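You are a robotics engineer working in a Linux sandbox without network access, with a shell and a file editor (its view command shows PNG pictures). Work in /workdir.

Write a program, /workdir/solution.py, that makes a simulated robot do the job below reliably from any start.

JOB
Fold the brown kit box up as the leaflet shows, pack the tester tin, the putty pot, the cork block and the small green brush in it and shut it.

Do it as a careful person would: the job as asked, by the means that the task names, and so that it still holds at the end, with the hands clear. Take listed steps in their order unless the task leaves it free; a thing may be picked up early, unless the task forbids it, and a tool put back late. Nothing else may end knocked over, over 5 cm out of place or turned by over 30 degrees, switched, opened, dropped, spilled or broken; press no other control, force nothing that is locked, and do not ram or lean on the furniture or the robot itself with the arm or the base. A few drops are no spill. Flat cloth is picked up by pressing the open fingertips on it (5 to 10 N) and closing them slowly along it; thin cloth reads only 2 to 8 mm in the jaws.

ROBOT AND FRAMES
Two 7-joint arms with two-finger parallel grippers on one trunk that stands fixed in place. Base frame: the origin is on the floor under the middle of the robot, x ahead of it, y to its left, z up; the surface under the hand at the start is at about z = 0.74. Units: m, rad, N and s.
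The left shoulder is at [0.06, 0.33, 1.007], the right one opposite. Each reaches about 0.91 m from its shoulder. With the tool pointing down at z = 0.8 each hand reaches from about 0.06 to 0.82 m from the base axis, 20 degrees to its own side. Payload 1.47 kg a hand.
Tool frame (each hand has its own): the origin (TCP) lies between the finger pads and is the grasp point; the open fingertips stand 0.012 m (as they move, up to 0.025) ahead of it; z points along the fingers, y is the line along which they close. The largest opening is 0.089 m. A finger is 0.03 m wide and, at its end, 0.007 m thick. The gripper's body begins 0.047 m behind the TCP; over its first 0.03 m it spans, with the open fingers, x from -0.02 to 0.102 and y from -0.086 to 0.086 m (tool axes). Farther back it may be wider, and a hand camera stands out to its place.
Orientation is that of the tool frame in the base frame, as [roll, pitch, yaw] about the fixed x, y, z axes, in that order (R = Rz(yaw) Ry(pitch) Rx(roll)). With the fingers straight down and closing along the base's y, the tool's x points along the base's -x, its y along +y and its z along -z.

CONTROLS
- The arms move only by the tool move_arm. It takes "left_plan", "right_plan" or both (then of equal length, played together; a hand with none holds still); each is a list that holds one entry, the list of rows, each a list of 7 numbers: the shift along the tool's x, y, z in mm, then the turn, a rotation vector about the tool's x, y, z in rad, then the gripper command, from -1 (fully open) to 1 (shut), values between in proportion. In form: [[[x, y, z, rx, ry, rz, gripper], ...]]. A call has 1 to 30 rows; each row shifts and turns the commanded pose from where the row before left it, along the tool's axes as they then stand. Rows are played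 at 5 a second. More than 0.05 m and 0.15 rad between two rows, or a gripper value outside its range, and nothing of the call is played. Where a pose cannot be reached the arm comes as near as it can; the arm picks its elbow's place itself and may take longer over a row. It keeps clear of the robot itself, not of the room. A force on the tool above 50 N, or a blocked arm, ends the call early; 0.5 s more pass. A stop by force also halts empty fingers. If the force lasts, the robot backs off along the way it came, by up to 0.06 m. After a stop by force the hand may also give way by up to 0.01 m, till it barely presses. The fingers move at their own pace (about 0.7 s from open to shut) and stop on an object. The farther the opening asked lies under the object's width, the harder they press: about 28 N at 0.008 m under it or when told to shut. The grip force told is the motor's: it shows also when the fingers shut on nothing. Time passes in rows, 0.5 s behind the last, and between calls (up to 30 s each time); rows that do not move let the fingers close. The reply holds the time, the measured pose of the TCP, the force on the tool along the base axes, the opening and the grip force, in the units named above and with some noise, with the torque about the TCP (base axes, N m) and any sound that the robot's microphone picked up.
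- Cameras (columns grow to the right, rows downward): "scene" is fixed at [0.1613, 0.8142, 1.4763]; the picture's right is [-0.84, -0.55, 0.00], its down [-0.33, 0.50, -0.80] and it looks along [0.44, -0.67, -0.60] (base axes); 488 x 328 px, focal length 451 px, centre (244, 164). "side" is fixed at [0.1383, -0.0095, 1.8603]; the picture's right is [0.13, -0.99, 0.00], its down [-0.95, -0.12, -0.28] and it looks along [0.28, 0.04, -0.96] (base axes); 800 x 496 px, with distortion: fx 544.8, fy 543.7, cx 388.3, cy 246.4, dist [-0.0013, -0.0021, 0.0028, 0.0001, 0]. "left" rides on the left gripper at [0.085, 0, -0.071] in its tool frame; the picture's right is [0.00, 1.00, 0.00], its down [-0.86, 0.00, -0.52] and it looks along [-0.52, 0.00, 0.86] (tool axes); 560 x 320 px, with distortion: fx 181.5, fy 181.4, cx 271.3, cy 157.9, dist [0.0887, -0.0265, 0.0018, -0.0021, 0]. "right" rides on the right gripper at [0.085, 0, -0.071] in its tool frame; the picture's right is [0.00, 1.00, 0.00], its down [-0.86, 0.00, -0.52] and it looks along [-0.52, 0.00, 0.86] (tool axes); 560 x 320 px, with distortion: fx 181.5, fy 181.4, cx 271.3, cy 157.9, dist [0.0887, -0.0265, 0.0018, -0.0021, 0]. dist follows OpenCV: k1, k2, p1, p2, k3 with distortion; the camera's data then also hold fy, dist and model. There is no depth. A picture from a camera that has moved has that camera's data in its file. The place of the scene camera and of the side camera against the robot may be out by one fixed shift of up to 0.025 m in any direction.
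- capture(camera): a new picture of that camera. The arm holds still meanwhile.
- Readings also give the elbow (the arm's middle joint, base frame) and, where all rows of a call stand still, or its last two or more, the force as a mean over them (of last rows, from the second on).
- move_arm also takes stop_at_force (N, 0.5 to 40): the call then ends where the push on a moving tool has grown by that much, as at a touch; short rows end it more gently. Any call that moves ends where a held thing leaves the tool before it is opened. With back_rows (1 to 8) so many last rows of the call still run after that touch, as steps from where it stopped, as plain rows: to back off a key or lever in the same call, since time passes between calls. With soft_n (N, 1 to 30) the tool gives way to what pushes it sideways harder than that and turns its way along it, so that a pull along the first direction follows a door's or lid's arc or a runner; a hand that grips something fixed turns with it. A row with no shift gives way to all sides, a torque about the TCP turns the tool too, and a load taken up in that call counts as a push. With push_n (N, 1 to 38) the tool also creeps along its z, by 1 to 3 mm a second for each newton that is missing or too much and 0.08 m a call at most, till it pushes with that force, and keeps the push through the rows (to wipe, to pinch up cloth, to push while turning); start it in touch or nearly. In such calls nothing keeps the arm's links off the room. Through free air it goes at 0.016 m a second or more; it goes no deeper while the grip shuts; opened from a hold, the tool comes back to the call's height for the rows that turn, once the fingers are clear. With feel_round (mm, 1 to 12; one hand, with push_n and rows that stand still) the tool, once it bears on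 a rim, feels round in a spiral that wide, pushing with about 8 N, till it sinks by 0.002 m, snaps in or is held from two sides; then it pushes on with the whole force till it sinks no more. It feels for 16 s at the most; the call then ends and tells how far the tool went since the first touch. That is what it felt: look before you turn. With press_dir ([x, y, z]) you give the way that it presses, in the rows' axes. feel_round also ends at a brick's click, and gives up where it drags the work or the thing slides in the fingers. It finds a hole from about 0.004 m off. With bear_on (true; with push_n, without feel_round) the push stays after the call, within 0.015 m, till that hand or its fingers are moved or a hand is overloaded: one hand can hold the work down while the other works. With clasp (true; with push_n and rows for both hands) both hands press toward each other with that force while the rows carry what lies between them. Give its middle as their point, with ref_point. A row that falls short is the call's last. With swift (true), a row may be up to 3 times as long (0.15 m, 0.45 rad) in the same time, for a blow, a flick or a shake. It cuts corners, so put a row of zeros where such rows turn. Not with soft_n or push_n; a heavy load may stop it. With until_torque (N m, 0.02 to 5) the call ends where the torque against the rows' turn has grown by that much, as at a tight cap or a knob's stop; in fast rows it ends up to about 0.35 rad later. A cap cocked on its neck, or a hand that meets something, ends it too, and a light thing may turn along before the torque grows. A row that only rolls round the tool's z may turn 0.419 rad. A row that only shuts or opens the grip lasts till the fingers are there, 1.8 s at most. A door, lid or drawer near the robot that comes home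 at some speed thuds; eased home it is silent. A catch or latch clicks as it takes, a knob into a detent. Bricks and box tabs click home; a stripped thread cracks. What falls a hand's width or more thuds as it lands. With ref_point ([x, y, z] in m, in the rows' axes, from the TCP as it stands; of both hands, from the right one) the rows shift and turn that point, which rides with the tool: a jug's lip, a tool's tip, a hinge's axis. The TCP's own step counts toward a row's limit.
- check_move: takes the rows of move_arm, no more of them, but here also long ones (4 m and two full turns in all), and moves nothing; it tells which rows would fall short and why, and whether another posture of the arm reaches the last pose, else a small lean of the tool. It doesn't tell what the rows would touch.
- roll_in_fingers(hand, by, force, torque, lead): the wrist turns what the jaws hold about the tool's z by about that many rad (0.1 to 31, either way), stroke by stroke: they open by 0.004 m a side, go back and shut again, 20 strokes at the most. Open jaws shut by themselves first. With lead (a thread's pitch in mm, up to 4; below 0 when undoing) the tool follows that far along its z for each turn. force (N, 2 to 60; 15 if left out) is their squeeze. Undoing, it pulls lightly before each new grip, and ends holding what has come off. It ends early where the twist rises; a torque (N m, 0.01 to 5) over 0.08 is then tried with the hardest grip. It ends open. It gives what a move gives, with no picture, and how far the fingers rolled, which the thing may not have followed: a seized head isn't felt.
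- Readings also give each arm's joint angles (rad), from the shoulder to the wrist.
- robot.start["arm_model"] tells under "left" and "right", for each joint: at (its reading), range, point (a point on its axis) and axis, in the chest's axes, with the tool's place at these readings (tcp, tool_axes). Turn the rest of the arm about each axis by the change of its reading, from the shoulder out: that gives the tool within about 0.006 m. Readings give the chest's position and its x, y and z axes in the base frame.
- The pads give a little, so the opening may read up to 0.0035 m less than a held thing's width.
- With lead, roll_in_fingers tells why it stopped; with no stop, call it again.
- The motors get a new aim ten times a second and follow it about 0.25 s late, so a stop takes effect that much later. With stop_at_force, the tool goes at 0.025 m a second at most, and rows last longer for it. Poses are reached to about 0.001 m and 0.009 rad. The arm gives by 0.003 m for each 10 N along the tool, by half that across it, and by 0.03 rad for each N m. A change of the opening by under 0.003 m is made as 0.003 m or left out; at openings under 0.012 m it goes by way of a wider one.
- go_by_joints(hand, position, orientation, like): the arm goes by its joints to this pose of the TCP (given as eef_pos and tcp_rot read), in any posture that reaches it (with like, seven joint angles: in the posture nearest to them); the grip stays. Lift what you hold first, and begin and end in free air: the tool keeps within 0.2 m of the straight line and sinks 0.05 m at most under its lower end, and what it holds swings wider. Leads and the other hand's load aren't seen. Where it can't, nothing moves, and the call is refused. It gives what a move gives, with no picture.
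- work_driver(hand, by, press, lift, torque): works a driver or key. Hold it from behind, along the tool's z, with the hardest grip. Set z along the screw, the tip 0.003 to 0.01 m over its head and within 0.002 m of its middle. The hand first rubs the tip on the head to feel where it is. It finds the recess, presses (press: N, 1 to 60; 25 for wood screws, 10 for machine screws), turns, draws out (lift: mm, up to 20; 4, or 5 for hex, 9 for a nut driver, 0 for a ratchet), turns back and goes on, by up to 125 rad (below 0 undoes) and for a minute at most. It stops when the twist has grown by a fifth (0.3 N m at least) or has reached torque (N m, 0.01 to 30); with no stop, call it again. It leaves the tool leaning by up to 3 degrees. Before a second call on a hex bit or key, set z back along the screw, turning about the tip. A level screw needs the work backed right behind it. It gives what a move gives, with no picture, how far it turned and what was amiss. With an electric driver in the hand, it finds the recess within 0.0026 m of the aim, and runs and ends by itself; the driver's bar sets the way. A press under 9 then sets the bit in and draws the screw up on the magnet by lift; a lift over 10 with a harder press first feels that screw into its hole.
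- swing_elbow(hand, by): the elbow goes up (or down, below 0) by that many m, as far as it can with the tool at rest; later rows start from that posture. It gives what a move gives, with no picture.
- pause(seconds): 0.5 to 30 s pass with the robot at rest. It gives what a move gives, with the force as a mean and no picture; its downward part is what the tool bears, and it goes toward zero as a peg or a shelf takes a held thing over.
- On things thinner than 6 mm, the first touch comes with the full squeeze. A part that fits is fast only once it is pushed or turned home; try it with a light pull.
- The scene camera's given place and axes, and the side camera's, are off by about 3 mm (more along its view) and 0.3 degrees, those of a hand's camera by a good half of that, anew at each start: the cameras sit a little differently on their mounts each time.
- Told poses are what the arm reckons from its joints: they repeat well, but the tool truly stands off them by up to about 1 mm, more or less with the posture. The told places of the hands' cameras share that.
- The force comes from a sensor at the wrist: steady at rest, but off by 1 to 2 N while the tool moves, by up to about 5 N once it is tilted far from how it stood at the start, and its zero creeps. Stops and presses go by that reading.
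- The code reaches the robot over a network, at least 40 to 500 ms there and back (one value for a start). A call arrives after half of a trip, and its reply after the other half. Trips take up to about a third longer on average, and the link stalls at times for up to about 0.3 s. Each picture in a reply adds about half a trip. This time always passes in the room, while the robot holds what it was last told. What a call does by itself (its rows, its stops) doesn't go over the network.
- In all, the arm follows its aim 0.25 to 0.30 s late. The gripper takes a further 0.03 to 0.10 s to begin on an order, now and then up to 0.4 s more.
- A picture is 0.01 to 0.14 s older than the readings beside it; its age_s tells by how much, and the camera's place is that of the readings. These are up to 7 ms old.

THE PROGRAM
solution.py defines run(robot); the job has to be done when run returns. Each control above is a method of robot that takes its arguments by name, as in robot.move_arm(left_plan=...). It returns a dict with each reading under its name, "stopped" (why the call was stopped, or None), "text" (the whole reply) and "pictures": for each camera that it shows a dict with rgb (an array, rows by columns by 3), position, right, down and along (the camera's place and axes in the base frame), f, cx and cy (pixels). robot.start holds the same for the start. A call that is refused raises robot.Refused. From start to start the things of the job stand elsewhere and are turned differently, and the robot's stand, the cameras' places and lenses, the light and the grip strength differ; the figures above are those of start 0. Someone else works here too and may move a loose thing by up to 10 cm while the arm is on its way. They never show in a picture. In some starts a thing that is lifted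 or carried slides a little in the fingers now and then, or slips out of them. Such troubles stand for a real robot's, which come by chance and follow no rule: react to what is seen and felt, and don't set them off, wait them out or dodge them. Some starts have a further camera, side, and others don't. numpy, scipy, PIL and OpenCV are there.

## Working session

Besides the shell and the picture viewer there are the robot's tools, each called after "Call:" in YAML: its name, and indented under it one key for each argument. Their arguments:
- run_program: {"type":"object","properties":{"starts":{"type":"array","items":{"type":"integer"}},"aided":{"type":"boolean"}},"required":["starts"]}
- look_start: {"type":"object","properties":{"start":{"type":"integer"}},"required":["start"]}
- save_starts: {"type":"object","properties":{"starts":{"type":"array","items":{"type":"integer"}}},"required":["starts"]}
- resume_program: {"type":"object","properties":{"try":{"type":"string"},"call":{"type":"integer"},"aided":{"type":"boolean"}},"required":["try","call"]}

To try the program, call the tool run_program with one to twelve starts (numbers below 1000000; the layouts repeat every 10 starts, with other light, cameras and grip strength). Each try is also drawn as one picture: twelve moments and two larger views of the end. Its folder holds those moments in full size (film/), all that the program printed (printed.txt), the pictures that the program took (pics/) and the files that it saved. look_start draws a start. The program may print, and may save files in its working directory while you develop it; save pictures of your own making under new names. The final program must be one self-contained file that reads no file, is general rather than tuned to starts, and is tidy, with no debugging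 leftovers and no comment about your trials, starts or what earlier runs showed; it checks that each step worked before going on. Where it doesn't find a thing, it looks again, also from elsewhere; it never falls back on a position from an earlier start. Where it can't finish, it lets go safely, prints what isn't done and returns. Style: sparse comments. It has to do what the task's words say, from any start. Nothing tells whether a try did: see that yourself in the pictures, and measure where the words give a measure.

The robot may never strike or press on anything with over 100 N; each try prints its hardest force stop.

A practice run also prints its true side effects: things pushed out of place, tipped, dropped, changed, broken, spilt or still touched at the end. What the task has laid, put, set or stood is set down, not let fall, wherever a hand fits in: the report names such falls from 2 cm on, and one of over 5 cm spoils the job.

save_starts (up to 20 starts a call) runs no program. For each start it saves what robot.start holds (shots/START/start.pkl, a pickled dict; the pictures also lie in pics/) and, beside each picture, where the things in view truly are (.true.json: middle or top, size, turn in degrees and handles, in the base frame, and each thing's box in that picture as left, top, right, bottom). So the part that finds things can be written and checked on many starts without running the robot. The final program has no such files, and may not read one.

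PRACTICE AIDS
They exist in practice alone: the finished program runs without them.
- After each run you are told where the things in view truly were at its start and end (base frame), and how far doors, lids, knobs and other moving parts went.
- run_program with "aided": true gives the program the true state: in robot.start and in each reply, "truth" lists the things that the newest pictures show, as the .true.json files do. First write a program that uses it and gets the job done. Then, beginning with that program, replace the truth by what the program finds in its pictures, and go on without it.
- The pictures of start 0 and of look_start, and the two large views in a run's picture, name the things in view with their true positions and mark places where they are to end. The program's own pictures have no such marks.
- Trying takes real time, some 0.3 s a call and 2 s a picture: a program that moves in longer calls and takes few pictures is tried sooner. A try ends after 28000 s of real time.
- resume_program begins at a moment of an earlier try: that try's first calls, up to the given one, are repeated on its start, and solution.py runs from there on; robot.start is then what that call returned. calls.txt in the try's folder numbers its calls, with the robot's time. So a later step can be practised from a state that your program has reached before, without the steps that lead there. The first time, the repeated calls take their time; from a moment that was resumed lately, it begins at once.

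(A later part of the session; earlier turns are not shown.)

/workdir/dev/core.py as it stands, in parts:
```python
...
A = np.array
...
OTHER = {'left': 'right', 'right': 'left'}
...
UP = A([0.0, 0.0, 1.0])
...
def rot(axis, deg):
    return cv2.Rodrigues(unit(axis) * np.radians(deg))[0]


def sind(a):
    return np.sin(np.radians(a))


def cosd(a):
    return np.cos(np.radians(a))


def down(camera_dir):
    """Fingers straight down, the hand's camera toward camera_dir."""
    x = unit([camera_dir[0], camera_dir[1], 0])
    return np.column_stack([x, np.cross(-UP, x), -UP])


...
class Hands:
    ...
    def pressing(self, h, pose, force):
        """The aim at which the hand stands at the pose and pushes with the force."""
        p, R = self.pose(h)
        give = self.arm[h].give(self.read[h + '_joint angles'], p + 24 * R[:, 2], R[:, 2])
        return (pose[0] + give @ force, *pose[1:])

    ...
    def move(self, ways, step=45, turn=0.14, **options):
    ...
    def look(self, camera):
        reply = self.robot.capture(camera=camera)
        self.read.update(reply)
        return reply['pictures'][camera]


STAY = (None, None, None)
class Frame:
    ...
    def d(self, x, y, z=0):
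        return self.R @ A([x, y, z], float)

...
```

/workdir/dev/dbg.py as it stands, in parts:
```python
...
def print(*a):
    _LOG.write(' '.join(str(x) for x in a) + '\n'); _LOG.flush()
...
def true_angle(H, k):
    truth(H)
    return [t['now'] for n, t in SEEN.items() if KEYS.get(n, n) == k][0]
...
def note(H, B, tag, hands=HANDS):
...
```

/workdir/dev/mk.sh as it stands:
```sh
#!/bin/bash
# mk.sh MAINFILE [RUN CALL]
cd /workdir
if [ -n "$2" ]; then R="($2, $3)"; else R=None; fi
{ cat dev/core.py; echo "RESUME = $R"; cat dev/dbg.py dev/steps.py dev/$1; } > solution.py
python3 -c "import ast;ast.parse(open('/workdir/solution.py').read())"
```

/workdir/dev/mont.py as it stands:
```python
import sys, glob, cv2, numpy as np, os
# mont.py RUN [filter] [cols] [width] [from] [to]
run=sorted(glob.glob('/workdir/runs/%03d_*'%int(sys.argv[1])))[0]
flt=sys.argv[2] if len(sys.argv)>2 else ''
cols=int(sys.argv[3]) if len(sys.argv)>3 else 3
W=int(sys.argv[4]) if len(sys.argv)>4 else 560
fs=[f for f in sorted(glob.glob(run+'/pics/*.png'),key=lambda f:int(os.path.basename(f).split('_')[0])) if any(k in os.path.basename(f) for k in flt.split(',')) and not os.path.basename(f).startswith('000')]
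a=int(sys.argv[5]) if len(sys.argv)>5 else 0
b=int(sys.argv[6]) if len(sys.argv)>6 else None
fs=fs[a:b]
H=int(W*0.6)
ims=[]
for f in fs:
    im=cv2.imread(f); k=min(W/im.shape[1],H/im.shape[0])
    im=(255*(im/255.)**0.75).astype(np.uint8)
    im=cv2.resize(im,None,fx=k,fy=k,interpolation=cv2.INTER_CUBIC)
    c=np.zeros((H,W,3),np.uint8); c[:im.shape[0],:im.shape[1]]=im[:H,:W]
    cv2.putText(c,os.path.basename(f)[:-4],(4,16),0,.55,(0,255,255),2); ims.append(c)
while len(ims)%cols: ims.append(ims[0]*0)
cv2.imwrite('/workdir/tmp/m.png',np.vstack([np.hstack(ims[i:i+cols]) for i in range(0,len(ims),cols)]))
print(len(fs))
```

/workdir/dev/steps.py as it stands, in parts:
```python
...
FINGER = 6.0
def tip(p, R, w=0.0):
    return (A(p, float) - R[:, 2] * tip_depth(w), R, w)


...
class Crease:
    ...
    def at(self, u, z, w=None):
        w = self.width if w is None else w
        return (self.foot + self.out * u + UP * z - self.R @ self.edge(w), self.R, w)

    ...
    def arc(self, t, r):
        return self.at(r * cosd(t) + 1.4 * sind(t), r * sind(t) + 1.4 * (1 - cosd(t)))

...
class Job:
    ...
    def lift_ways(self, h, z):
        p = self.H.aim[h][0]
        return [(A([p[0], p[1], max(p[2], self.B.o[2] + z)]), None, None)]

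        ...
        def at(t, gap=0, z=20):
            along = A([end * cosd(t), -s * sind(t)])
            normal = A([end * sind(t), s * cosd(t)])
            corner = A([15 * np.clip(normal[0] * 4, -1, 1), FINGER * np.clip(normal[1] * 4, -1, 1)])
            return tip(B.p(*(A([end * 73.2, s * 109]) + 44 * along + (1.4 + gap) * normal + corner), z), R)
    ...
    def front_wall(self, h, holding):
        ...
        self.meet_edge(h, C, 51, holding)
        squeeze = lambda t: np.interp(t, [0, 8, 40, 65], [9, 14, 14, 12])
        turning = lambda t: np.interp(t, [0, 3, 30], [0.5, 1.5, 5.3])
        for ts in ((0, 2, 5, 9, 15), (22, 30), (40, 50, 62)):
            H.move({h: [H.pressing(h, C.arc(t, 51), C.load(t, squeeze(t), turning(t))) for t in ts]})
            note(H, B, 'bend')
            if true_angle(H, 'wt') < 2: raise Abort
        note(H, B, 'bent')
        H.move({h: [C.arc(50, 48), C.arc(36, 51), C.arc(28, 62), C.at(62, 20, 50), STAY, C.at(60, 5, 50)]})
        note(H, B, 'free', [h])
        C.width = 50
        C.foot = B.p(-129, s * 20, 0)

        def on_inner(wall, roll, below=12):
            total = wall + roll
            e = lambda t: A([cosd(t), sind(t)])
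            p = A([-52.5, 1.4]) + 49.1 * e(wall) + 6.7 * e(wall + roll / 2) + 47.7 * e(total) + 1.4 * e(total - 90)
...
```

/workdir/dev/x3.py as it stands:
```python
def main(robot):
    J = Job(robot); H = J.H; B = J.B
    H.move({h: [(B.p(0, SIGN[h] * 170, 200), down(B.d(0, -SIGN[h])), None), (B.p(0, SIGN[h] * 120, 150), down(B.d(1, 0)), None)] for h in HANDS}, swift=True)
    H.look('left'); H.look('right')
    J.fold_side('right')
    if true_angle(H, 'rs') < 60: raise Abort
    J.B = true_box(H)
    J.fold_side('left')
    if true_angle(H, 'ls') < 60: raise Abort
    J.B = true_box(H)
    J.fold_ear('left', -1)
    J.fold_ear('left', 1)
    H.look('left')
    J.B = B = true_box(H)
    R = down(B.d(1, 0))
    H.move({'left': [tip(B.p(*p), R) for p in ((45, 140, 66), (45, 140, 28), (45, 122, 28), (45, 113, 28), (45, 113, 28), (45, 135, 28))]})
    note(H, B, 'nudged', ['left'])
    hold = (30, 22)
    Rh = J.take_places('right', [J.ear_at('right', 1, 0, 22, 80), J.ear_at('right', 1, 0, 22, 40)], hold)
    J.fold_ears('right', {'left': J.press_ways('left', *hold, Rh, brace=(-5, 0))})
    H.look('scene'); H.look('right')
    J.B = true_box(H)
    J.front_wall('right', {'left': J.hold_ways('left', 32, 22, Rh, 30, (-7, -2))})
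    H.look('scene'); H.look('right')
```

View /workdir/tmp/m.png

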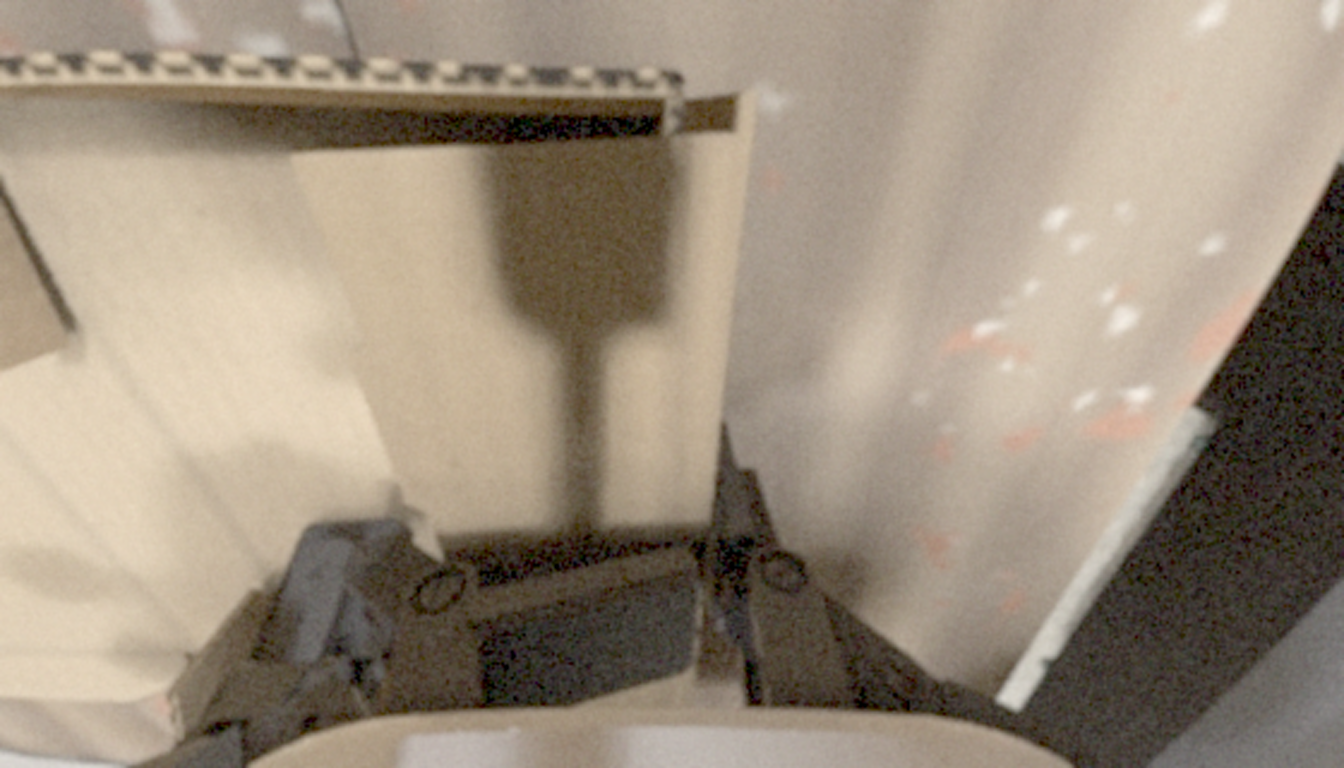

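```bash
cd /workdir && python3 - <<'E'
s=open('dev/steps.py').read()
i=s.index("        H.move({h: [C.arc(50, 48), C.arc(36, 51)")
s=s[:i]+'''        H.move({h: [C.arc(50, 48), C.arc(36, 51), C.arc(28, 62), C.at(62, 20), C.at(60, 5)]})
        note(H, B, 'free', [h])
        C.foot = B.p(-76.5, s * 20, 0)
        e = lambda t: A([cosd(t), sind(t)])

        def on_inner(wall, top, inner, below=12, force=0):
            total = wall + top + inner
            p = A([0, 1.4]) + 49.1 * e(wall) + 6.7 * e(wall + top) + 47.7 * e(total) + 1.4 * e(total - 90)
            p = p - below * e(max(total, 90)) - A([2 * FINGER * np.clip((total - 172) / 30, 0, 1), 0])
            n = force * e(total + 90)
            return H.pressing(h, C.at(p[0], max(p[1], 3)), C.out * n[0] + UP * n[1])
        H.move({h: [on_inner(*k) for k in ((0, 7, 5), (0, 14, 11), (4, 22, 16), (10, 30, 20), (20, 36, 22), (32, 38, 22), (45, 38, 20))]})
        note(H, B, 'half', [h])
        if true_angle(H, 'fw') < 15: raise Abort
        H.move({h: [on_inner(*k, force=3) for k in ((57, 36, 20), (69, 36, 20), (80, 36, 20), (88, 40, 20))]})
        note(H, B, 'up', [h])
        H.move({h: [on_inner(*k, below=10, force=6) for k in ((89, 52, 20), (89, 68, 21))]})
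        note(H, B, 'level', [h])
        H.move({h: [on_inner(*k, below=10, force=7) for k in ((89, 82, 22), (89, 90, 28))]})
        note(H, B, 'rolled', [h])
        H.move({h: [on_inner(*k, below=10, force=7) for k in ((89, 90, 38), (89, 90, 48))]})
        note(H, B, 'rolled', [h])
        o = OTHER[h]
        R = rot(B.d(s, 0), 15) @ down(B.d(0, -s))
        pinch = lambda x, z, w: tip(B.p(-76.5 + x, -s * 68 - s * (z - 20) * 0.27, z), R, w)
        H.move({o: self.lift_ways(o, 75) + [tip(B.p(0, -s * 110, 110), rot(B.d(s, 0), 20) @ down(B.d(1, -s))), pinch(18, 100, 66)]}, swift=True)
        note(H, B, 'alone')
        H.move({o: [pinch(18, 60, 66), pinch(18, 26, 66)]})
        note(H, B, 'astride')
        H.look(o)
        H.move({o: [pinch(15, 25, 46), pinch(10, 21, 30), pinch(6, 17, 18), STAY]})
        note(H, B, 'pinch')
        H.move({o: [pinch(3.3, 15, 0), STAY, STAY]})
        note(H, B, 'shut')
        H.move({h: self.lift_ways(h, 90)})
        H.move({o: [pinch(3.3, 15, 35), STAY, STAY]})
        note(H, B, 'open')
'''
open('dev/steps.py','w').write(s)
s=open('dev/x3.py').read()
s=s.replace("""(-7, -2))})
    H.look('scene'); H.look('right')""","""(-7, -2))})
    H.look('scene'); H.look('left')""")
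open('dev/x3.py','w').write(s)
E
dev/mk.sh x3.py 21 32
```

```text
(no output)
```

Call:
resume_program:
  try: "021_start0"
  call: 32
  aided: true

```text
start 0: the program ran to its end; ended at 97 s after 15 calls; force stops 0; side effects: kit box inner is still touched; picture: runs/022_start0/film.png
truly, at the start (base frame, m): brown kit box middle [0.499, -0.045, 0.741], turned -94.0 degrees; tester tin middle [0.402, 0.176, 0.751], turned 90.0 degrees; brown kit box inside top [0.5, -0.045, 0.743], turned -94.0 degrees; putty pot middle [0.344, -0.274, 0.751], turned 96.0 degrees; cork block middle [0.491, 0.198, 0.75], turned 76.0 degrees; small green brush middle [0.494, -0.371, 0.748], turned -67.0 degrees; brown kit box right side middle [0.489, -0.176, 0.741], turned to 0.0 degrees (shut 90.0, open 0.0); brown kit box right front ear middle [0.387, -0.168, 0.741], turned to -0.0 degrees (shut 90.0, open 0.0); brown kit box right back ear middle [0.589, -0.183, 0.741], turned to 0.0 degrees (shut 90.0, open 0.0); brown kit box left front ear middle [0.406, 0.093, 0.741], turned to -0.0 degrees (shut 90.0, open 0.0); brown kit box right lid wing middle [0.69, -0.18, 0.741], turned to 0.0 degrees (shut 90.0, open 0.0); brown kit box front wall middle [0.398, -0.038, 0.741], turned to -0.0 degrees (shut 90.0, open 0.0); brown kit box back wall middle [0.6, -0.053, 0.741], turned to -0.0 degrees (shut 90.0, open 0.0); brown kit box wall top middle [0.37, -0.036, 0.741], turned to -0.0 degrees (shut 90.0, open 0.0); brown kit box left side middle [0.508, 0.086, 0.741], turned to 0.0 degrees (shut 90.0, open 0.0); brown kit box inner wall middle [0.343, -0.034, 0.741], turned to -0.0 degrees (shut 90.0, open 0.0)
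truly, at the end (base frame, m): brown kit box middle [0.489, -0.043, 0.742], turned -92.0 degrees; tester tin middle [0.402, 0.176, 0.751], turned 90.0 degrees; brown kit box inside top [0.491, -0.043, 0.743], turned -92.0 degrees; putty pot middle [0.344, -0.274, 0.751], turned 96.0 degrees; cork block middle [0.491, 0.198, 0.75], turned 76.0 degrees; small green brush middle [0.494, -0.371, 0.748], turned -67.0 degrees; brown kit box left front ear middle [0.418, 0.037, 0.766], turned to 89.5 degrees (shut 90.0, open 0.0); brown kit box wall top middle [0.414, -0.041, 0.791], turned to 91.3 degrees (shut 90.0, open 0.0); brown kit box inner wall middle [0.431, -0.041, 0.77], turned to 57.5 degrees (shut 90.0, open 0.0); brown kit box left side middle [0.492, 0.063, 0.766], turned to 89.7 degrees (shut 90.0, open 0.0); brown kit box front wall middle [0.412, -0.041, 0.766], turned to 88.3 degrees (shut 90.0, open 0.0); brown kit box right front ear middle [0.413, -0.118, 0.766], turned to 89.5 degrees (shut 90.0, open 0.0); brown kit box right side middle [0.485, -0.15, 0.766], turned to 89.8 degrees (shut 90.0, open 0.0); brown kit box left back ear middle [0.566, 0.034, 0.766], turned to 86.2 degrees (shut 90.0, open 0.0); brown kit box right back ear middle [0.563, -0.125, 0.766], turned to 83.1 degrees (shut 90.0, open 0.0); brown kit box back wall middle [0.59, -0.046, 0.741], turned to -0.0 degrees (shut 90.0, open 0.0)
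truly, parts that move: brown kit box right side turns from 90 (shut) to 0 (open) degrees: 0 at the start, 0 to 90 on the way, 89.8 at the end; brown kit box right front ear turns from 90 (shut) to 0 (open) degrees: -0 at the start, -0 to 99.7 on the way, 89.5 at the end; brown kit box right back ear turns from 90 (shut) to 0 (open) degrees: 0 at the start, 0 to 83.4 on the way, 83.1 at the end; brown kit box left front ear turns from 90 (shut) to 0 (open) degrees: -0 at the start, -0 to 98.3 on the way, 89.5 at the end; brown kit box right lid wing turns from 90 (shut) to 0 (open) degrees: 0 at the start, 0 to 0 on the way, 0 at the end; brown kit box front wall turns from 90 (shut) to 0 (open) degrees: -0 at the start, -0 to 91 on the way, 88.3 at the end; brown kit box back wall turns from 90 (shut) to 0 (open) degrees: -0 at the start, -0 to -0 on the way, -0 at the end; brown kit box wall top turns from 90 (shut) to 0 (open) degrees: -0 at the start, -0 to 96.7 on the way, 91.3 at the end
```

```bash
cd /workdir && tail -16 runs/022_start0/log.txt; python3 dev/mont.py 22 '' 2 640
```

```text
edge -0.33409646586337516 -0.11939465766090507
#30  74.9 bend      l[31.9 23.3  3. ] F[ 5.9  2.7 30.3] w0 r[-183.2  -20.6   12.9] F[-12.4  -0.8   1. ] w0 fw=2 iw=5 lbe=86 lfe=83 ls=86 rbe=83 rfe=84 rs=87 wt=5 box[0. 0. 1.] 0 t0
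#31  76.0 bend      l[31.9 23.3  3. ] F[ 6.5  3.3 31.7] w0 r[-179.4  -20.6   25.4] F[-13.4   0.1   3.1] w0 fw=4 iw=10 lbe=86 lfe=83 ls=86 rbe=83 rfe=84 rs=87 wt=11 box[0. 0. 1.] 0 t0
#32  77.3 bend      l[32.  23.3  2.9] F[ 6.2  3.1 31.9] w0 r[-159.8  -20.8   44.4] F[-8.7 -0.1  6.2] w0 iw=24 lbe=86 lfe=83 ls=86 rbe=83 rfe=84 rs=87 wt=36 box[0. 0. 1.] 0 t0
#32  77.3 bent      l[32.  23.3  2.9] F[ 6.2  3.1 31.9] w0 r[-159.8  -20.8   44.4] F[-8.7 -0.1  6.2] w0 iw=24 lbe=86 lfe=83 ls=86 rbe=83 rfe=84 rs=87 wt=36 box[0. 0. 1.] 0 t0
#33  79.1 free      r[-194.4  -20.3    4.6] F[ 0.  -0.1  0.3] w0 fw=1 iw=8 lbe=86 lfe=83 ls=86 rbe=83 rfe=84 rs=87 wt=14 box[0. 0. 1.] 0 t0
#34  81.2 half      r[-112.2  -20.4   77.2] F[-2.7 -1.4  0.9] w0 fw=55 iw=17 lbe=86 lfe=84 ls=85 rbe=83 rfe=85 rs=86 wt=30 box[0. 0. 1.] 0 t0
#35  82.8 up        r[-51.  -20.   75.3] F[-4.  -0.7  1.9] w0 fw=91 iw=19 lbe=86 lfe=94 ls=84 rbe=83 rfe=95 rs=85 wt=36 box[0. 0. 1.] 0 t0
#36  83.9 level     r[-37.4 -19.9  55.2] F[-3.1 -0.   5.5] w0 fw=91 iw=23 lbe=86 lfe=98 ls=85 rbe=83 rfe=100 rs=85 wt=65 box[0. 0. 1.] 0 t0
#37  85.0 rolled    r[-31.1 -19.8  33.6] F[0.1 0.6 4.8] w0 fw=91 iw=51 lbe=86 lfe=94 ls=87 rbe=83 rfe=94 rs=87 wt=70 box[0. 0. 1.] 0 t0
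#38  86.1 rolled    r[-37.8 -19.7  23.8] F[2.1 0.1 4.9] w0 fw=88 iw=49 lbe=86 lfe=89 ls=89 rbe=83 rfe=89 rs=89 wt=89 box[0. 0. 1.] 0 t0
#39  88.3 alone     l[-58.6  89.4  99.8] F[ 0.5 -0.2  0.5] w66 r[-40.4 -20.2  21.1] F[1.2 0.2 2.4] w0 fw=87 iw=46 lbe=86 lfe=89 ls=90 rbe=83 rfe=89 rs=90 wt=89 box[-7.  1.  2.] 0 t0
#40  89.5 astride   l[-57.9  69.8  25.4] F[0.3 0.  0.4] w66 r[-40.7 -20.3  21. ] F[1.1 0.4 2.5] w0 fw=87 iw=45 lbe=86 lfe=89 ls=90 rbe=83 rfe=89 rs=90 wt=89 box[-8.  0.  2.] 0 t0
#42  91.2 pinch     l[-66.9  67.   21.7] F[3.  1.6 7.4] w21 r[-40.7 -20.2  20.6] F[ 0.1  0.  -0.3] w0 fw=89 iw=62 lbe=86 lfe=90 ls=90 rbe=83 rfe=90 rs=90 wt=97 box[ 2. -1.  2.] 1 t0
#43  92.5 shut      l[-67.3  67.1  21.7] F[ 2.7  3.5 13. ] w21 r[-40.8 -20.2  20.7] F[ 0.1 -0.1 -0.1] w0 fw=89 iw=66 lbe=86 lfe=90 ls=90 rbe=83 rfe=90 rs=90 wt=94 box[ 2. -1.  1.] 1 t0
#45  96.1 open      l[-72.7  66.8  15.1] F[1.  0.4 2. ] w35 r[-41.5 -19.9  65.3] F[-0.1 -0.2 -0. ] w0 fw=88 iw=58 lbe=86 lfe=90 ls=90 rbe=83 rfe=90 rs=90 wt=91 box[-6. -0.  2.] 2 t0
3
```

View /workdir/tmp/m.png

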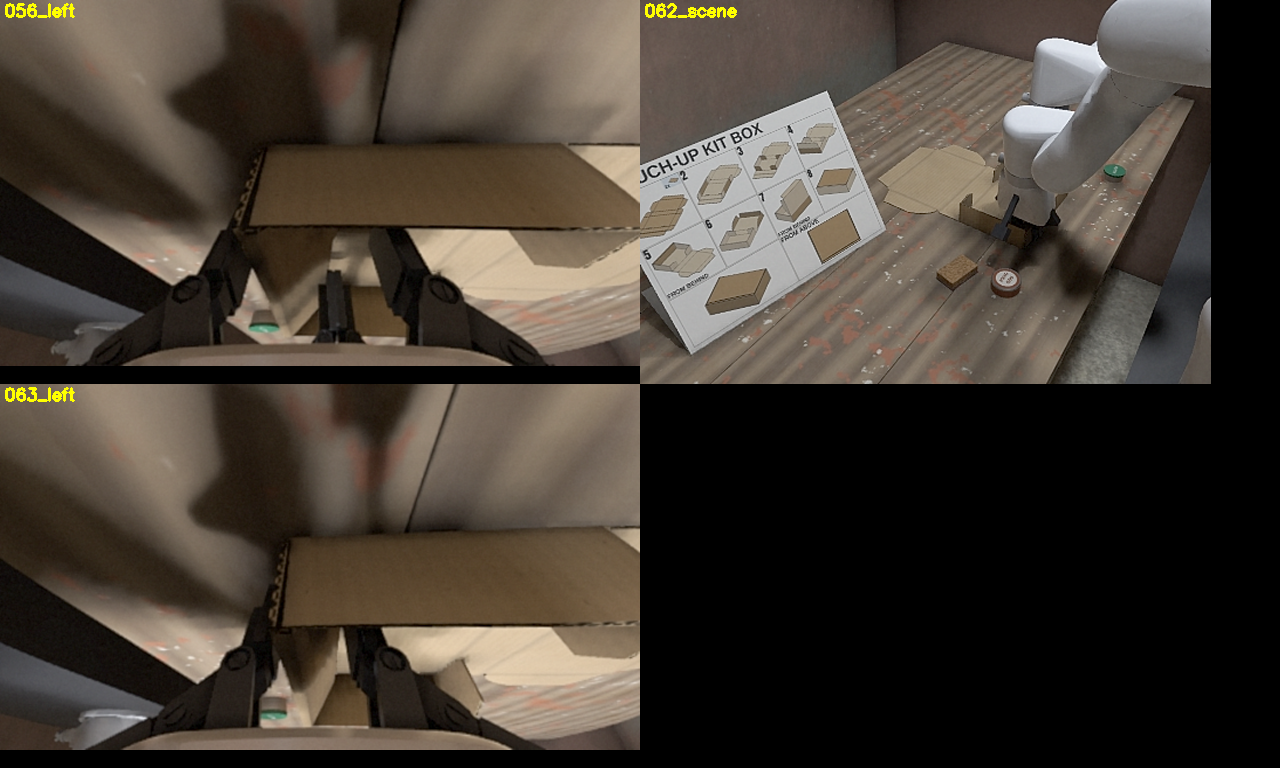

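```bash
cd /workdir && python3 - <<'E'
s=open('dev/steps.py').read()
i=s.index("        H.move({o: [pinch(15, 25, 46)")
s=s[:i]+'''        H.move({o: [pinch(15, 25, 46), pinch(10, 22, 30)]})
        note(H, B, 'pinch')
        H.move({h: self.lift_ways(h, 70)})
        note(H, B, 'pinch')
        H.move({o: [pinch(8, 22, 0), pinch(6, 23, 0), STAY]})
        note(H, B, 'shut', [o])
        H.move({o: [pinch(6, 26, 0), STAY]})
        note(H, B, 'up', [o])
        for a in (-8, 8, -14):
            H.move({o: [tip(pinch(6, 24, 0)[0] + 24.4 * R[:, 2], rot(B.d(0, 1), a) @ R, 0), STAY]})
            note(H, B, 'tilt%d' % a, [o])
        H.move({o: [pinch(9, 22, 30), STAY, pinch(9, 15, 30)]})
        note(H, B, 'lower', [o])
        H.move({o: [pinch(7, 15, 0), pinch(5, 16, 0), STAY]})
        note(H, B, 'shut', [o])
'''
open('dev/steps.py','w').write(s)
E
dev/mk.sh x3.py 22 41
```

```text
(no output)
```

Call:
resume_program:
  try: "022_start0"
  call: 41
  aided: true

```text
start 0: the program ran to its end; ended at 102 s after 11 calls; force stops 0; side effects: kit box front is still touched; kit box inner is still touched; picture: runs/023_start0/film.png
truly, at the start (base frame, m): brown kit box middle [0.499, -0.045, 0.741], turned -94.0 degrees; tester tin middle [0.402, 0.176, 0.751], turned 90.0 degrees; brown kit box inside top [0.5, -0.045, 0.743], turned -94.0 degrees; putty pot middle [0.344, -0.274, 0.751], turned 96.0 degrees; cork block middle [0.491, 0.198, 0.75], turned 76.0 degrees; small green brush middle [0.494, -0.371, 0.748], turned -67.0 degrees; brown kit box right side middle [0.489, -0.176, 0.741], turned to 0.0 degrees (shut 90.0, open 0.0); brown kit box right front ear middle [0.387, -0.168, 0.741], turned to -0.0 degrees (shut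 90.0, open 0.0); brown kit box right back ear middle [0.589, -0.183, 0.741], turned to 0.0 degrees (shut 90.0, open 0.0); brown kit box left front ear middle [0.406, 0.093, 0.741], turned to -0.0 degrees (shut 90.0, open 0.0); brown kit box right lid wing middle [0.69, -0.18, 0.741], turned to 0.0 degrees (shut 90.0, open 0.0); brown kit box front wall middle [0.398, -0.038, 0.741], turned to -0.0 degrees (shut 90.0, open 0.0); brown kit box back wall middle [0.6, -0.053, 0.741], turned to -0.0 degrees (shut 90.0, open 0.0); brown kit box wall top middle [0.37, -0.036, 0.741], turned to -0.0 degrees (shut 90.0, open 0.0); brown kit box left side middle [0.508, 0.086, 0.741], turned to 0.0 degrees (shut 90.0, open 0.0); brown kit box inner wall middle [0.343, -0.034, 0.741], turned to -0.0 degrees (shut 90.0, open 0.0)
truly, at the end (base frame, m): brown kit box middle [0.497, -0.043, 0.742], turned -94.0 degrees; tester tin middle [0.402, 0.176, 0.751], turned 90.0 degrees; brown kit box inside top [0.499, -0.043, 0.743], turned -94.0 degrees; putty pot middle [0.344, -0.274, 0.751], turned 96.0 degrees; cork block middle [0.491, 0.198, 0.75], turned 76.0 degrees; small green brush middle [0.494, -0.371, 0.748], turned -67.0 degrees; brown kit box left front ear middle [0.429, 0.04, 0.767], turned to 89.6 degrees (shut 90.0, open 0.0); brown kit box wall top middle [0.424, -0.038, 0.792], turned to 71.1 degrees (shut 90.0, open 0.0); brown kit box inner wall middle [0.427, -0.038, 0.769], turned to 109.1 degrees (shut 90.0, open 0.0); brown kit box front wall middle [0.421, -0.038, 0.766], turned to 89.9 degrees (shut 90.0, open 0.0); brown kit box right front ear middle [0.419, -0.116, 0.767], turned to 89.6 degrees (shut 90.0, open 0.0); brown kit box left side middle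 [0.505, 0.064, 0.767], turned to 88.4 degrees (shut 90.0, open 0.0); brown kit box right side middle [0.49, -0.15, 0.766], turned to 88.4 degrees (shut 90.0, open 0.0); brown kit box right back ear middle [0.568, -0.128, 0.767], turned to 83.0 degrees (shut 90.0, open 0.0); brown kit box left back ear middle [0.578, 0.031, 0.767], turned to 86.1 degrees (shut 90.0, open 0.0); brown kit box back wall middle [0.598, -0.05, 0.742], turned to -0.3 degrees (shut 90.0, open 0.0)
truly, parts that move: brown kit box right side turns from 90 (shut) to 0 (open) degrees: 0 at the start, 0 to 90 on the way, 88.4 at the end; brown kit box right front ear turns from 90 (shut) to 0 (open) degrees: -0 at the start, -0 to 99.7 on the way, 89.6 at the end; brown kit box right back ear turns from 90 (shut) to 0 (open) degrees: 0 at the start, 0 to 83.4 on the way, 83 at the end; brown kit box left front ear turns from 90 (shut) to 0 (open) degrees: -0 at the start, -0 to 98.3 on the way, 89.6 at the end; brown kit box right lid wing turns from 90 (shut) to 0 (open) degrees: 0 at the start, 0 to 0 on the way, 0 at the end; brown kit box front wall turns from 90 (shut) to 0 (open) degrees: -0 at the start, -0 to 91 on the way, 89.9 at the end; brown kit box back wall turns from 90 (shut) to 0 (open) degrees: -0 at the start, -1.9 to 1.7 on the way, -0.3 at the end; brown kit box wall top turns from 90 (shut) to 0 (open) degrees: -0 at the start, -0 to 96.6 on the way, 71.1 at the end
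```

```bash
cd /workdir && tail -11 runs/023_start0/log.txt
```

```text
#39  88.3 alone     l[-58.6  89.4  99.8] F[ 0.5 -0.2  0.5] w66 r[-40.4 -20.2  21.1] F[1.2 0.2 2.4] w0 fw=87 iw=46 lbe=86 lfe=89 ls=90 rbe=83 rfe=89 rs=90 wt=89 box[-7.  1.  2.] 0 t0
#40  89.5 astride   l[-57.9  69.8  25.4] F[0.3 0.  0.4] w66 r[-40.7 -20.3  21. ] F[1.1 0.4 2.5] w0 fw=87 iw=45 lbe=86 lfe=89 ls=90 rbe=83 rfe=89 rs=90 wt=89 box[-8.  0.  2.] 0 t0
#42  91.1 pinch     l[-65.9  68.3  23.1] F[ 1.  -0.1  1.5] w31 r[-41.1 -20.5  20.4] F[ 0.1 -0.2  0. ] w0 fw=89 iw=48 lbe=86 lfe=90 ls=90 rbe=83 rfe=90 rs=90 wt=97 box[-3. -0.  2.] 0 t0
#43  92.0 pinch     l[-66.2  68.5  23.1] F[ 0.5 -0.1  2.5] w31 r[-41.2 -19.4  45.4] F[-0.1  0.2  0.2] w0 fw=89 iw=48 lbe=86 lfe=90 ls=90 rbe=83 rfe=90 rs=90 wt=97 box[-3. -0.  1.] 0 t0
#44  93.3 shut      l[-70.5  68.6  22.9] F[-0.4  0.4  2.4] w20 fw=89 iw=68 lbe=86 lfe=90 ls=90 rbe=83 rfe=90 rs=90 wt=92 box[-1.  1.  2.] 0 t0
#45  94.4 up        l[-71.   69.5  24.9] F[-0.   0.1  0.9] w19 bw=1 fw=89 iw=73 lbe=86 lfe=90 ls=90 rbe=83 rfe=90 rs=90 wt=89 box[-2.  1.  3.] 0 t1
#46  95.5 tilt-8    l[-70.4  68.9  23.2] F[-0.2  0.2  0. ] w17 bw=-1 fw=89 iw=86 lbe=86 lfe=90 ls=90 rbe=83 rfe=90 rs=90 wt=81 box[2. 1. 7.] 0 t3
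#47  96.8 tilt8     l[-67.8  67.   27.6] F[-1.7 -0.2  6.1] w18 bw=2 fw=91 iw=91 lbe=86 lfe=92 ls=89 rbe=83 rfe=92 rs=89 wt=76 box[ 2. -1.  4.] 0 t2
#48  98.9 tilt-14   l[-70.1  68.7  24.5] F[-0.1 -0.2  3.1] w12 bw=-2 fw=90 iw=106 lbe=86 lfe=90 ls=88 rbe=83 rfe=90 rs=88 wt=70 box[ 5. -1. 14.] 0 t9
#49 100.4 lower     l[-67.5  66.5  15. ] F[-0.2  0.3  0.4] w30 fw=90 iw=106 lbe=86 lfe=90 ls=88 rbe=83 rfe=90 rs=88 wt=70 box[2. 0. 2.] 0 t0
#50 101.7 shut      l[-71.8  66.5  14.8] F[0.2 0.2 0.3] w9 fw=90 iw=109 lbe=86 lfe=90 ls=88 rbe=83 rfe=90 rs=88 wt=71 box[2. 0. 2.] 0 t0
```

```bash
cd /workdir && python3 - <<'E'
s=open('dev/steps.py').read()
s+='''        H.look('scene'); H.look('left')
        H.move({o: [pinch(5, 16, 16), STAY], h: self.lift_ways(h, 95) + [tip(B.p(-70, s * 20, 66), C.R)]})
        note(H, B, 'over')
        for f in (5, 12, 20, 30):
            H.move({h: [H.pressing(h, tip(B.p(-70, s * 20, 53), C.R), -UP * f), STAY]})
            note(H, B, 'press')
            print(H.reply['text'][-200:].replace('\\n', ' | '))
        H.move({o: [pinch(5, 16, 40), STAY], h: self.lift_ways(h, 95)})
        note(H, B, 'off')
'''
open('dev/steps.py','w').write(s)
E
dev/mk.sh x3.py 23 52
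```

```text
(no output)
```

Call:
resume_program:
  try: "023_start0"
  call: 52
  aided: true

```text
start 0: the program ran to its end; ended at 109 s after 8 calls; force stops 0; side effects: none; picture: runs/024_start0/film.png
truly, at the start (base frame, m): brown kit box middle [0.499, -0.045, 0.741], turned -94.0 degrees; tester tin middle [0.402, 0.176, 0.751], turned 90.0 degrees; brown kit box inside top [0.5, -0.045, 0.743], turned -94.0 degrees; putty pot middle [0.344, -0.274, 0.751], turned 96.0 degrees; cork block middle [0.491, 0.198, 0.75], turned 76.0 degrees; small green brush middle [0.494, -0.371, 0.748], turned -67.0 degrees; brown kit box right side middle [0.489, -0.176, 0.741], turned to 0.0 degrees (shut 90.0, open 0.0); brown kit box right front ear middle [0.387, -0.168, 0.741], turned to -0.0 degrees (shut 90.0, open 0.0); brown kit box right back ear middle [0.589, -0.183, 0.741], turned to 0.0 degrees (shut 90.0, open 0.0); brown kit box left front ear middle [0.406, 0.093, 0.741], turned to -0.0 degrees (shut 90.0, open 0.0); brown kit box right lid wing middle [0.69, -0.18, 0.741], turned to 0.0 degrees (shut 90.0, open 0.0); brown kit box front wall middle [0.398, -0.038, 0.741], turned to -0.0 degrees (shut 90.0, open 0.0); brown kit box back wall middle [0.6, -0.053, 0.741], turned to -0.0 degrees (shut 90.0, open 0.0); brown kit box wall top middle [0.37, -0.036, 0.741], turned to -0.0 degrees (shut 90.0, open 0.0); brown kit box left side middle [0.508, 0.086, 0.741], turned to 0.0 degrees (shut 90.0, open 0.0); brown kit box inner wall middle [0.343, -0.034, 0.741], turned to -0.0 degrees (shut 90.0, open 0.0)
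truly, at the end (base frame, m): brown kit box middle [0.492, -0.046, 0.742], turned -94.0 degrees; tester tin middle [0.402, 0.176, 0.751], turned 90.0 degrees; brown kit box inside top [0.493, -0.047, 0.743], turned -94.0 degrees; putty pot middle [0.344, -0.274, 0.751], turned 96.0 degrees; cork block middle [0.491, 0.198, 0.75], turned 76.0 degrees; small green brush middle [0.494, -0.371, 0.748], turned -67.0 degrees; brown kit box wall top middle [0.418, -0.042, 0.791], turned to 89.0 degrees (shut 90.0, open 0.0); brown kit box inner wall middle [0.422, -0.042, 0.767], turned to 90.2 degrees (shut 90.0, open 0.0); brown kit box front wall middle [0.415, -0.041, 0.766], turned to 89.4 degrees (shut 90.0, open 0.0); brown kit box left side middle [0.498, 0.06, 0.766], turned to 89.2 degrees (shut 90.0, open 0.0); brown kit box right side middle [0.485, -0.153, 0.766], turned to 89.2 degrees (shut 90.0, open 0.0); brown kit box left back ear middle [0.572, 0.028, 0.766], turned to 86.1 degrees (shut 90.0, open 0.0); brown kit box right back ear middle [0.563, -0.131, 0.766], turned to 83.0 degrees (shut 90.0, open 0.0); brown kit box back wall middle [0.593, -0.053, 0.742], turned to -0.1 degrees (shut 90.0, open 0.0); brown kit box left lid wing middle [0.699, 0.061, 0.742], turned to 0.0 degrees (shut 90.0, open 0.0); brown kit box lid middle [0.688, -0.059, 0.741], turned to 0.1 degrees (shut 90.0, open 0.0)
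truly, parts that move: brown kit box right side turns from 90 (shut) to 0 (open) degrees: 0 at the start, 0 to 90 on the way, 89.2 at the end; brown kit box right front ear turns from 90 (shut) to 0 (open) degrees: -0 at the start, -0 to 92 on the way, 89.6 at the end; brown kit box right back ear turns from 90 (shut) to 0 (open) degrees: 0 at the start, 0 to 83.3 on the way, 83 at the end; brown kit box left front ear turns from 90 (shut) to 0 (open) degrees: -0 at the start, -0 to 89.9 on the way, 89.6 at the end; brown kit box right lid wing turns from 90 (shut) to 0 (open) degrees: 0 at the start, 0 to 0 on the way, 0 at the end; brown kit box front wall turns from 90 (shut) to 0 (open) degrees: -0 at the start, -0 to 90.6 on the way, 89.4 at the end; brown kit box back wall turns from 90 (shut) to 0 (open) degrees: -0 at the start, -1.9 to 1.7 on the way, -0.1 at the end; brown kit box wall top turns from 90 (shut) to 0 (open) degrees: -0 at the start, -0 to 96.6 on the way, 89 at the end
```

```bash
cd /workdir && tail -11 runs/024_start0/log.txt
```

```text
#50 101.7 shut      l[-71.8  66.5  14.8] F[0.2 0.2 0.3] w9 fw=90 iw=109 lbe=86 lfe=90 ls=88 rbe=83 rfe=90 rs=88 wt=71 box[2. 0. 2.] 0 t0
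#53 103.3 over      l[-71.5  67.2  16.2] F[0.1 0.2 0.3] w16 r[-69.5 -20.2  65.8] F[-0.5  0.1  0.2] w0 fw=90 iw=105 lbe=86 lfe=90 ls=88 rbe=83 rfe=90 rs=88 wt=74 box[2. 0. 2.] 0 t0
#54 104.4 press     l[-71.7  67.2  16.1] F[0.1 0.1 0.3] w16 r[-70.3 -20.3  52.5] F[-0.5  0.7  5.4] w0 fw=90 iw=98 lbe=86 lfe=90 ls=89 rbe=83 rfe=90 rs=89 wt=81 box[2. 0. 1.] 0 t0 heard: click, click
1.24] | right joints allow a turn about the tool's z of: [1.571, -5.236] | chest position: [-0.0001, -0.0, 1.007] | chest axes: [[1.0, 0.0, 0.0001], [0.0, 1.0, 0.0], [-0.0001, 0.0, 1.0]] | heard: click, click
#55 105.5 press     l[-71.8  67.2  16.1] F[0.1 0.2 0.1] w16 r[-69.9 -20.3  52.3] F[-0.6  0.5 10.5] w0 fw=90 iw=98 lbe=86 lfe=90 ls=89 rbe=83 rfe=90 rs=89 wt=81 box[2. 0. 1.] 0 t0
: [0.0541, -0.1448, 1.24] | right joints allow a turn about the tool's z of: [1.571, -5.236] | chest position: [-0.0001, -0.0, 1.007] | chest axes: [[1.0, 0.0, 0.0002], [0.0, 1.0, 0.0], [-0.0002, 0.0, 1.0]]
#56 106.6 press     l[-71.8  67.2  16.2] F[0.1 0.2 0.1] w16 r[-69.9 -20.3  52. ] F[ 0.   0.9 18.4] w0 fw=90 iw=95 lbe=86 lfe=90 ls=89 rbe=83 rfe=90 rs=89 wt=84 box[2. 0. 1.] 0 t0
, -0.1449, 1.2399] | right joints allow a turn about the tool's z of: [1.571, -5.236] | chest position: [-0.0002, -0.0, 1.007] | chest axes: [[1.0, 0.0, 0.0002], [0.0, 1.0, -0.0001], [-0.0002, 0.0001, 1.0]]
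#57 107.8 press     l[-71.9  67.3  16.2] F[0.1 0.2 0.2] w16 r[-69.8 -20.6  51.6] F[ 0.2  2.2 27.4] w0 fw=90 iw=90 lbe=86 lfe=90 ls=89 rbe=83 rfe=90 rs=89 wt=89 box[2. 0. 2.] 0 t0
 -0.1458, 1.241] | right joints allow a turn about the tool's z of: [1.571, -5.236] | chest position: [-0.0003, 0.0001, 1.007] | chest axes: [[1.0, 0.0, 0.0004], [0.0, 1.0, -0.0001], [-0.0004, 0.0001, 1.0]]
#58 108.8 off       l[-71.3  66.5  15.9] F[-0.2  0.2  0.2] w40 r[-75.9 -24.6  70.1] F[-0.3 -0.2  0.3] w0 fw=89 iw=90 lbe=86 lfe=90 ls=89 rbe=83 rfe=90 rs=89 wt=89 box[-3. -3.  2.] 0 t0
```

```bash
cd /workdir && python3 - <<'E'
s=open('dev/steps.py').read()
i=s.index("        H.move({o: [pinch(8, 22, 0), pinch(6, 23, 0), STAY]})")
s=s[:i]+'''        H.move({o: [pinch(10, 20, 26), pinch(10, 15, 26), pinch(10, 10, 26), STAY]})
        note(H, B, 'lower', [o])
        H.move({o: [pinch(8, 10, 0), pinch(5, 10, 0), STAY]})
        note(H, B, 'shut', [o])
        H.move({o: [pinch(3.5, 10, 0), STAY], h: self.lift_ways(h, 95) + [tip(B.p(-72, s * 20, 66), C.R)]})
        note(H, B, 'shut')
        H.move({o: [pinch(3.5, 10, 16), STAY]})
        for f in (8, 28):
            H.move({h: [H.pressing(h, tip(B.p(-72, s * 20, 52), C.R), -UP * f), STAY]})
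            note(H, B, 'press')
        H.move({h: [tip(B.p(-72, s * 20, z), C.R) for z in (53, 70)]})
        note(H, B, 'off')
'''
open('dev/steps.py','w').write(s)
E
dev/mk.sh x3.py 23 43
```

```text
(no output)
```

Call:
resume_program:
  try: "023_start0"
  call: 43
  aided: true

```text
start 0: the program ran to its end; ended at 94 s after 2 calls; force stops 0; side effects: kit box front is still touched; kit box inner is still touched; picture: runs/025_start0/film.png
truly, at the start (base frame, m): brown kit box middle [0.499, -0.045, 0.741], turned -94.0 degrees; tester tin middle [0.402, 0.176, 0.751], turned 90.0 degrees; brown kit box inside top [0.5, -0.045, 0.743], turned -94.0 degrees; putty pot middle [0.344, -0.274, 0.751], turned 96.0 degrees; cork block middle [0.491, 0.198, 0.75], turned 76.0 degrees; small green brush middle [0.494, -0.371, 0.748], turned -67.0 degrees; brown kit box right side middle [0.489, -0.176, 0.741], turned to 0.0 degrees (shut 90.0, open 0.0); brown kit box right front ear middle [0.387, -0.168, 0.741], turned to -0.0 degrees (shut 90.0, open 0.0); brown kit box right back ear middle [0.589, -0.183, 0.741], turned to 0.0 degrees (shut 90.0, open 0.0); brown kit box left front ear middle [0.406, 0.093, 0.741], turned to -0.0 degrees (shut 90.0, open 0.0); brown kit box right lid wing middle [0.69, -0.18, 0.741], turned to 0.0 degrees (shut 90.0, open 0.0); brown kit box front wall middle [0.398, -0.038, 0.741], turned to -0.0 degrees (shut 90.0, open 0.0); brown kit box back wall middle [0.6, -0.053, 0.741], turned to -0.0 degrees (shut 90.0, open 0.0); brown kit box wall top middle [0.37, -0.036, 0.741], turned to -0.0 degrees (shut 90.0, open 0.0); brown kit box left side middle [0.508, 0.086, 0.741], turned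 to 0.0 degrees (shut 90.0, open 0.0); brown kit box inner wall middle [0.343, -0.034, 0.741], turned to -0.0 degrees (shut 90.0, open 0.0)
truly, at the end (base frame, m): brown kit box middle [0.494, -0.044, 0.743], turned -94.0 degrees; tester tin middle [0.402, 0.176, 0.751], turned 90.0 degrees; brown kit box inside top [0.495, -0.044, 0.744], turned -94.0 degrees; putty pot middle [0.344, -0.274, 0.751], turned 96.0 degrees; cork block middle [0.491, 0.198, 0.75], turned 76.0 degrees; small green brush middle [0.494, -0.371, 0.748], turned -67.0 degrees; brown kit box wall top middle [0.421, -0.039, 0.793], turned to 96.9 degrees (shut 90.0, open 0.0); brown kit box inner wall middle [0.433, -0.04, 0.77], turned to 60.5 degrees (shut 90.0, open 0.0); brown kit box front wall middle [0.417, -0.039, 0.769], turned to 88.9 degrees (shut 90.0, open 0.0); brown kit box left side middle [0.501, 0.063, 0.768], turned to 90.0 degrees (shut 90.0, open 0.0); brown kit box right front ear middle [0.416, -0.116, 0.769], turned to 89.6 degrees (shut 90.0, open 0.0); brown kit box right side middle [0.487, -0.15, 0.768], turned to 90.0 degrees (shut 90.0, open 0.0); brown kit box right back ear middle [0.565, -0.128, 0.766], turned to 83.1 degrees (shut 90.0, open 0.0); brown kit box left back ear middle [0.574, 0.03, 0.766], turned to 86.2 degrees (shut 90.0, open 0.0); brown kit box back wall middle [0.595, -0.05, 0.742], turned to 0.5 degrees (shut 90.0, open 0.0); brown kit box lid middle [0.691, -0.057, 0.741], turned to 0.4 degrees (shut 90.0, open 0.0)
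truly, parts that move: brown kit box right side turns from 90 (shut) to 0 (open) degrees: 0 at the start, 0 to 90 on the way, 90 at the end; brown kit box right front ear turns from 90 (shut) to 0 (open) degrees: -0 at the start, -0 to 89.6 on the way, 89.6 at the end; brown kit box right back ear turns from 90 (shut) to 0 (open) degrees: 0 at the start, 0 to 83.3 on the way, 83.1 at the end; brown kit box left front ear turns from 90 (shut) to 0 (open) degrees: -0 at the start, -0 to -0 on the way, -0 at the end; brown kit box right lid wing turns from 90 (shut) to 0 (open) degrees: 0 at the start, 0 to 0 on the way, 0 at the end; brown kit box front wall turns from 90 (shut) to 0 (open) degrees: -0 at the start, -0 to 88.9 on the way, 88.9 at the end; brown kit box back wall turns from 90 (shut) to 0 (open) degrees: -0 at the start, -0 to 0.5 on the way, 0.5 at the end; brown kit box wall top turns from 90 (shut) to 0 (open) degrees: -0 at the start, -0 to 96.9 on the way, 96.9 at the end
```

```bash
cd /workdir && tail -8 runs/025_start0/log.txt
```

```text
#37  85.0 rolled    r[-31.1 -19.8  33.6] F[0.1 0.6 4.8] w0 fw=91 iw=51 lbe=86 lfe=94 ls=87 rbe=83 rfe=94 rs=87 wt=70 box[0. 0. 1.] 0 t0
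#38  86.1 rolled    r[-37.8 -19.7  23.8] F[2.1 0.1 4.9] w0 fw=88 iw=49 lbe=86 lfe=89 ls=89 rbe=83 rfe=89 rs=89 wt=89 box[0. 0. 1.] 0 t0
#39  88.3 alone     l[-58.6  89.4  99.8] F[ 0.5 -0.2  0.5] w66 r[-40.4 -20.2  21.1] F[1.2 0.2 2.4] w0 fw=87 iw=46 lbe=86 lfe=89 ls=90 rbe=83 rfe=89 rs=90 wt=89 box[-7.  1.  2.] 0 t0
#40  89.5 astride   l[-57.9  69.8  25.4] F[0.3 0.  0.4] w66 r[-40.7 -20.3  21. ] F[1.1 0.4 2.5] w0 fw=87 iw=45 lbe=86 lfe=89 ls=90 rbe=83 rfe=89 rs=90 wt=89 box[-8.  0.  2.] 0 t0
#42  91.1 pinch     l[-65.9  68.3  23.1] F[ 1.  -0.1  1.5] w31 r[-41.1 -20.5  20.4] F[ 0.1 -0.2  0. ] w0 fw=89 iw=48 lbe=86 lfe=90 ls=90 rbe=83 rfe=90 rs=90 wt=97 box[-3. -0.  2.] 0 t0
#43  92.0 pinch     l[-66.2  68.5  23.1] F[ 0.5 -0.1  2.5] w31 r[-41.2 -19.4  45.4] F[-0.1  0.2  0.2] w0 fw=89 iw=48 lbe=86 lfe=90 ls=90 rbe=83 rfe=90 rs=90 wt=97 box[-3. -0.  1.] 0 t0
stopped: stopped in row 4 (left hand): the held thing left the tool; the commanded pose is now the measured one
abort
```

```bash
cd /workdir && python3 - <<'E'
s=open('dev/steps.py').read()
i=s.index("        H.move({o: [pinch(15, 25, 46), pinch(10, 22, 30)]})")
j=s.index("        H.move({o: [pinch(3.5, 10, 0), STAY], h:")
s=s[:i]+'''        H.move({o: [pinch(18, 10, 66), pinch(18, 10, 48), STAY]})
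        note(H, B, 'low')
        H.move({o: [pinch(14, 10, 36), pinch(10, 10, 24), STAY]})
        note(H, B, 'pinch')
        H.move({o: [pinch(8, 10, 0), pinch(5, 10, 0), STAY]})
        note(H, B, 'shut')
'''+s[j:]
open('dev/steps.py','w').write(s)
E
dev/mk.sh x3.py 22 41
```

```text
(no output)
```

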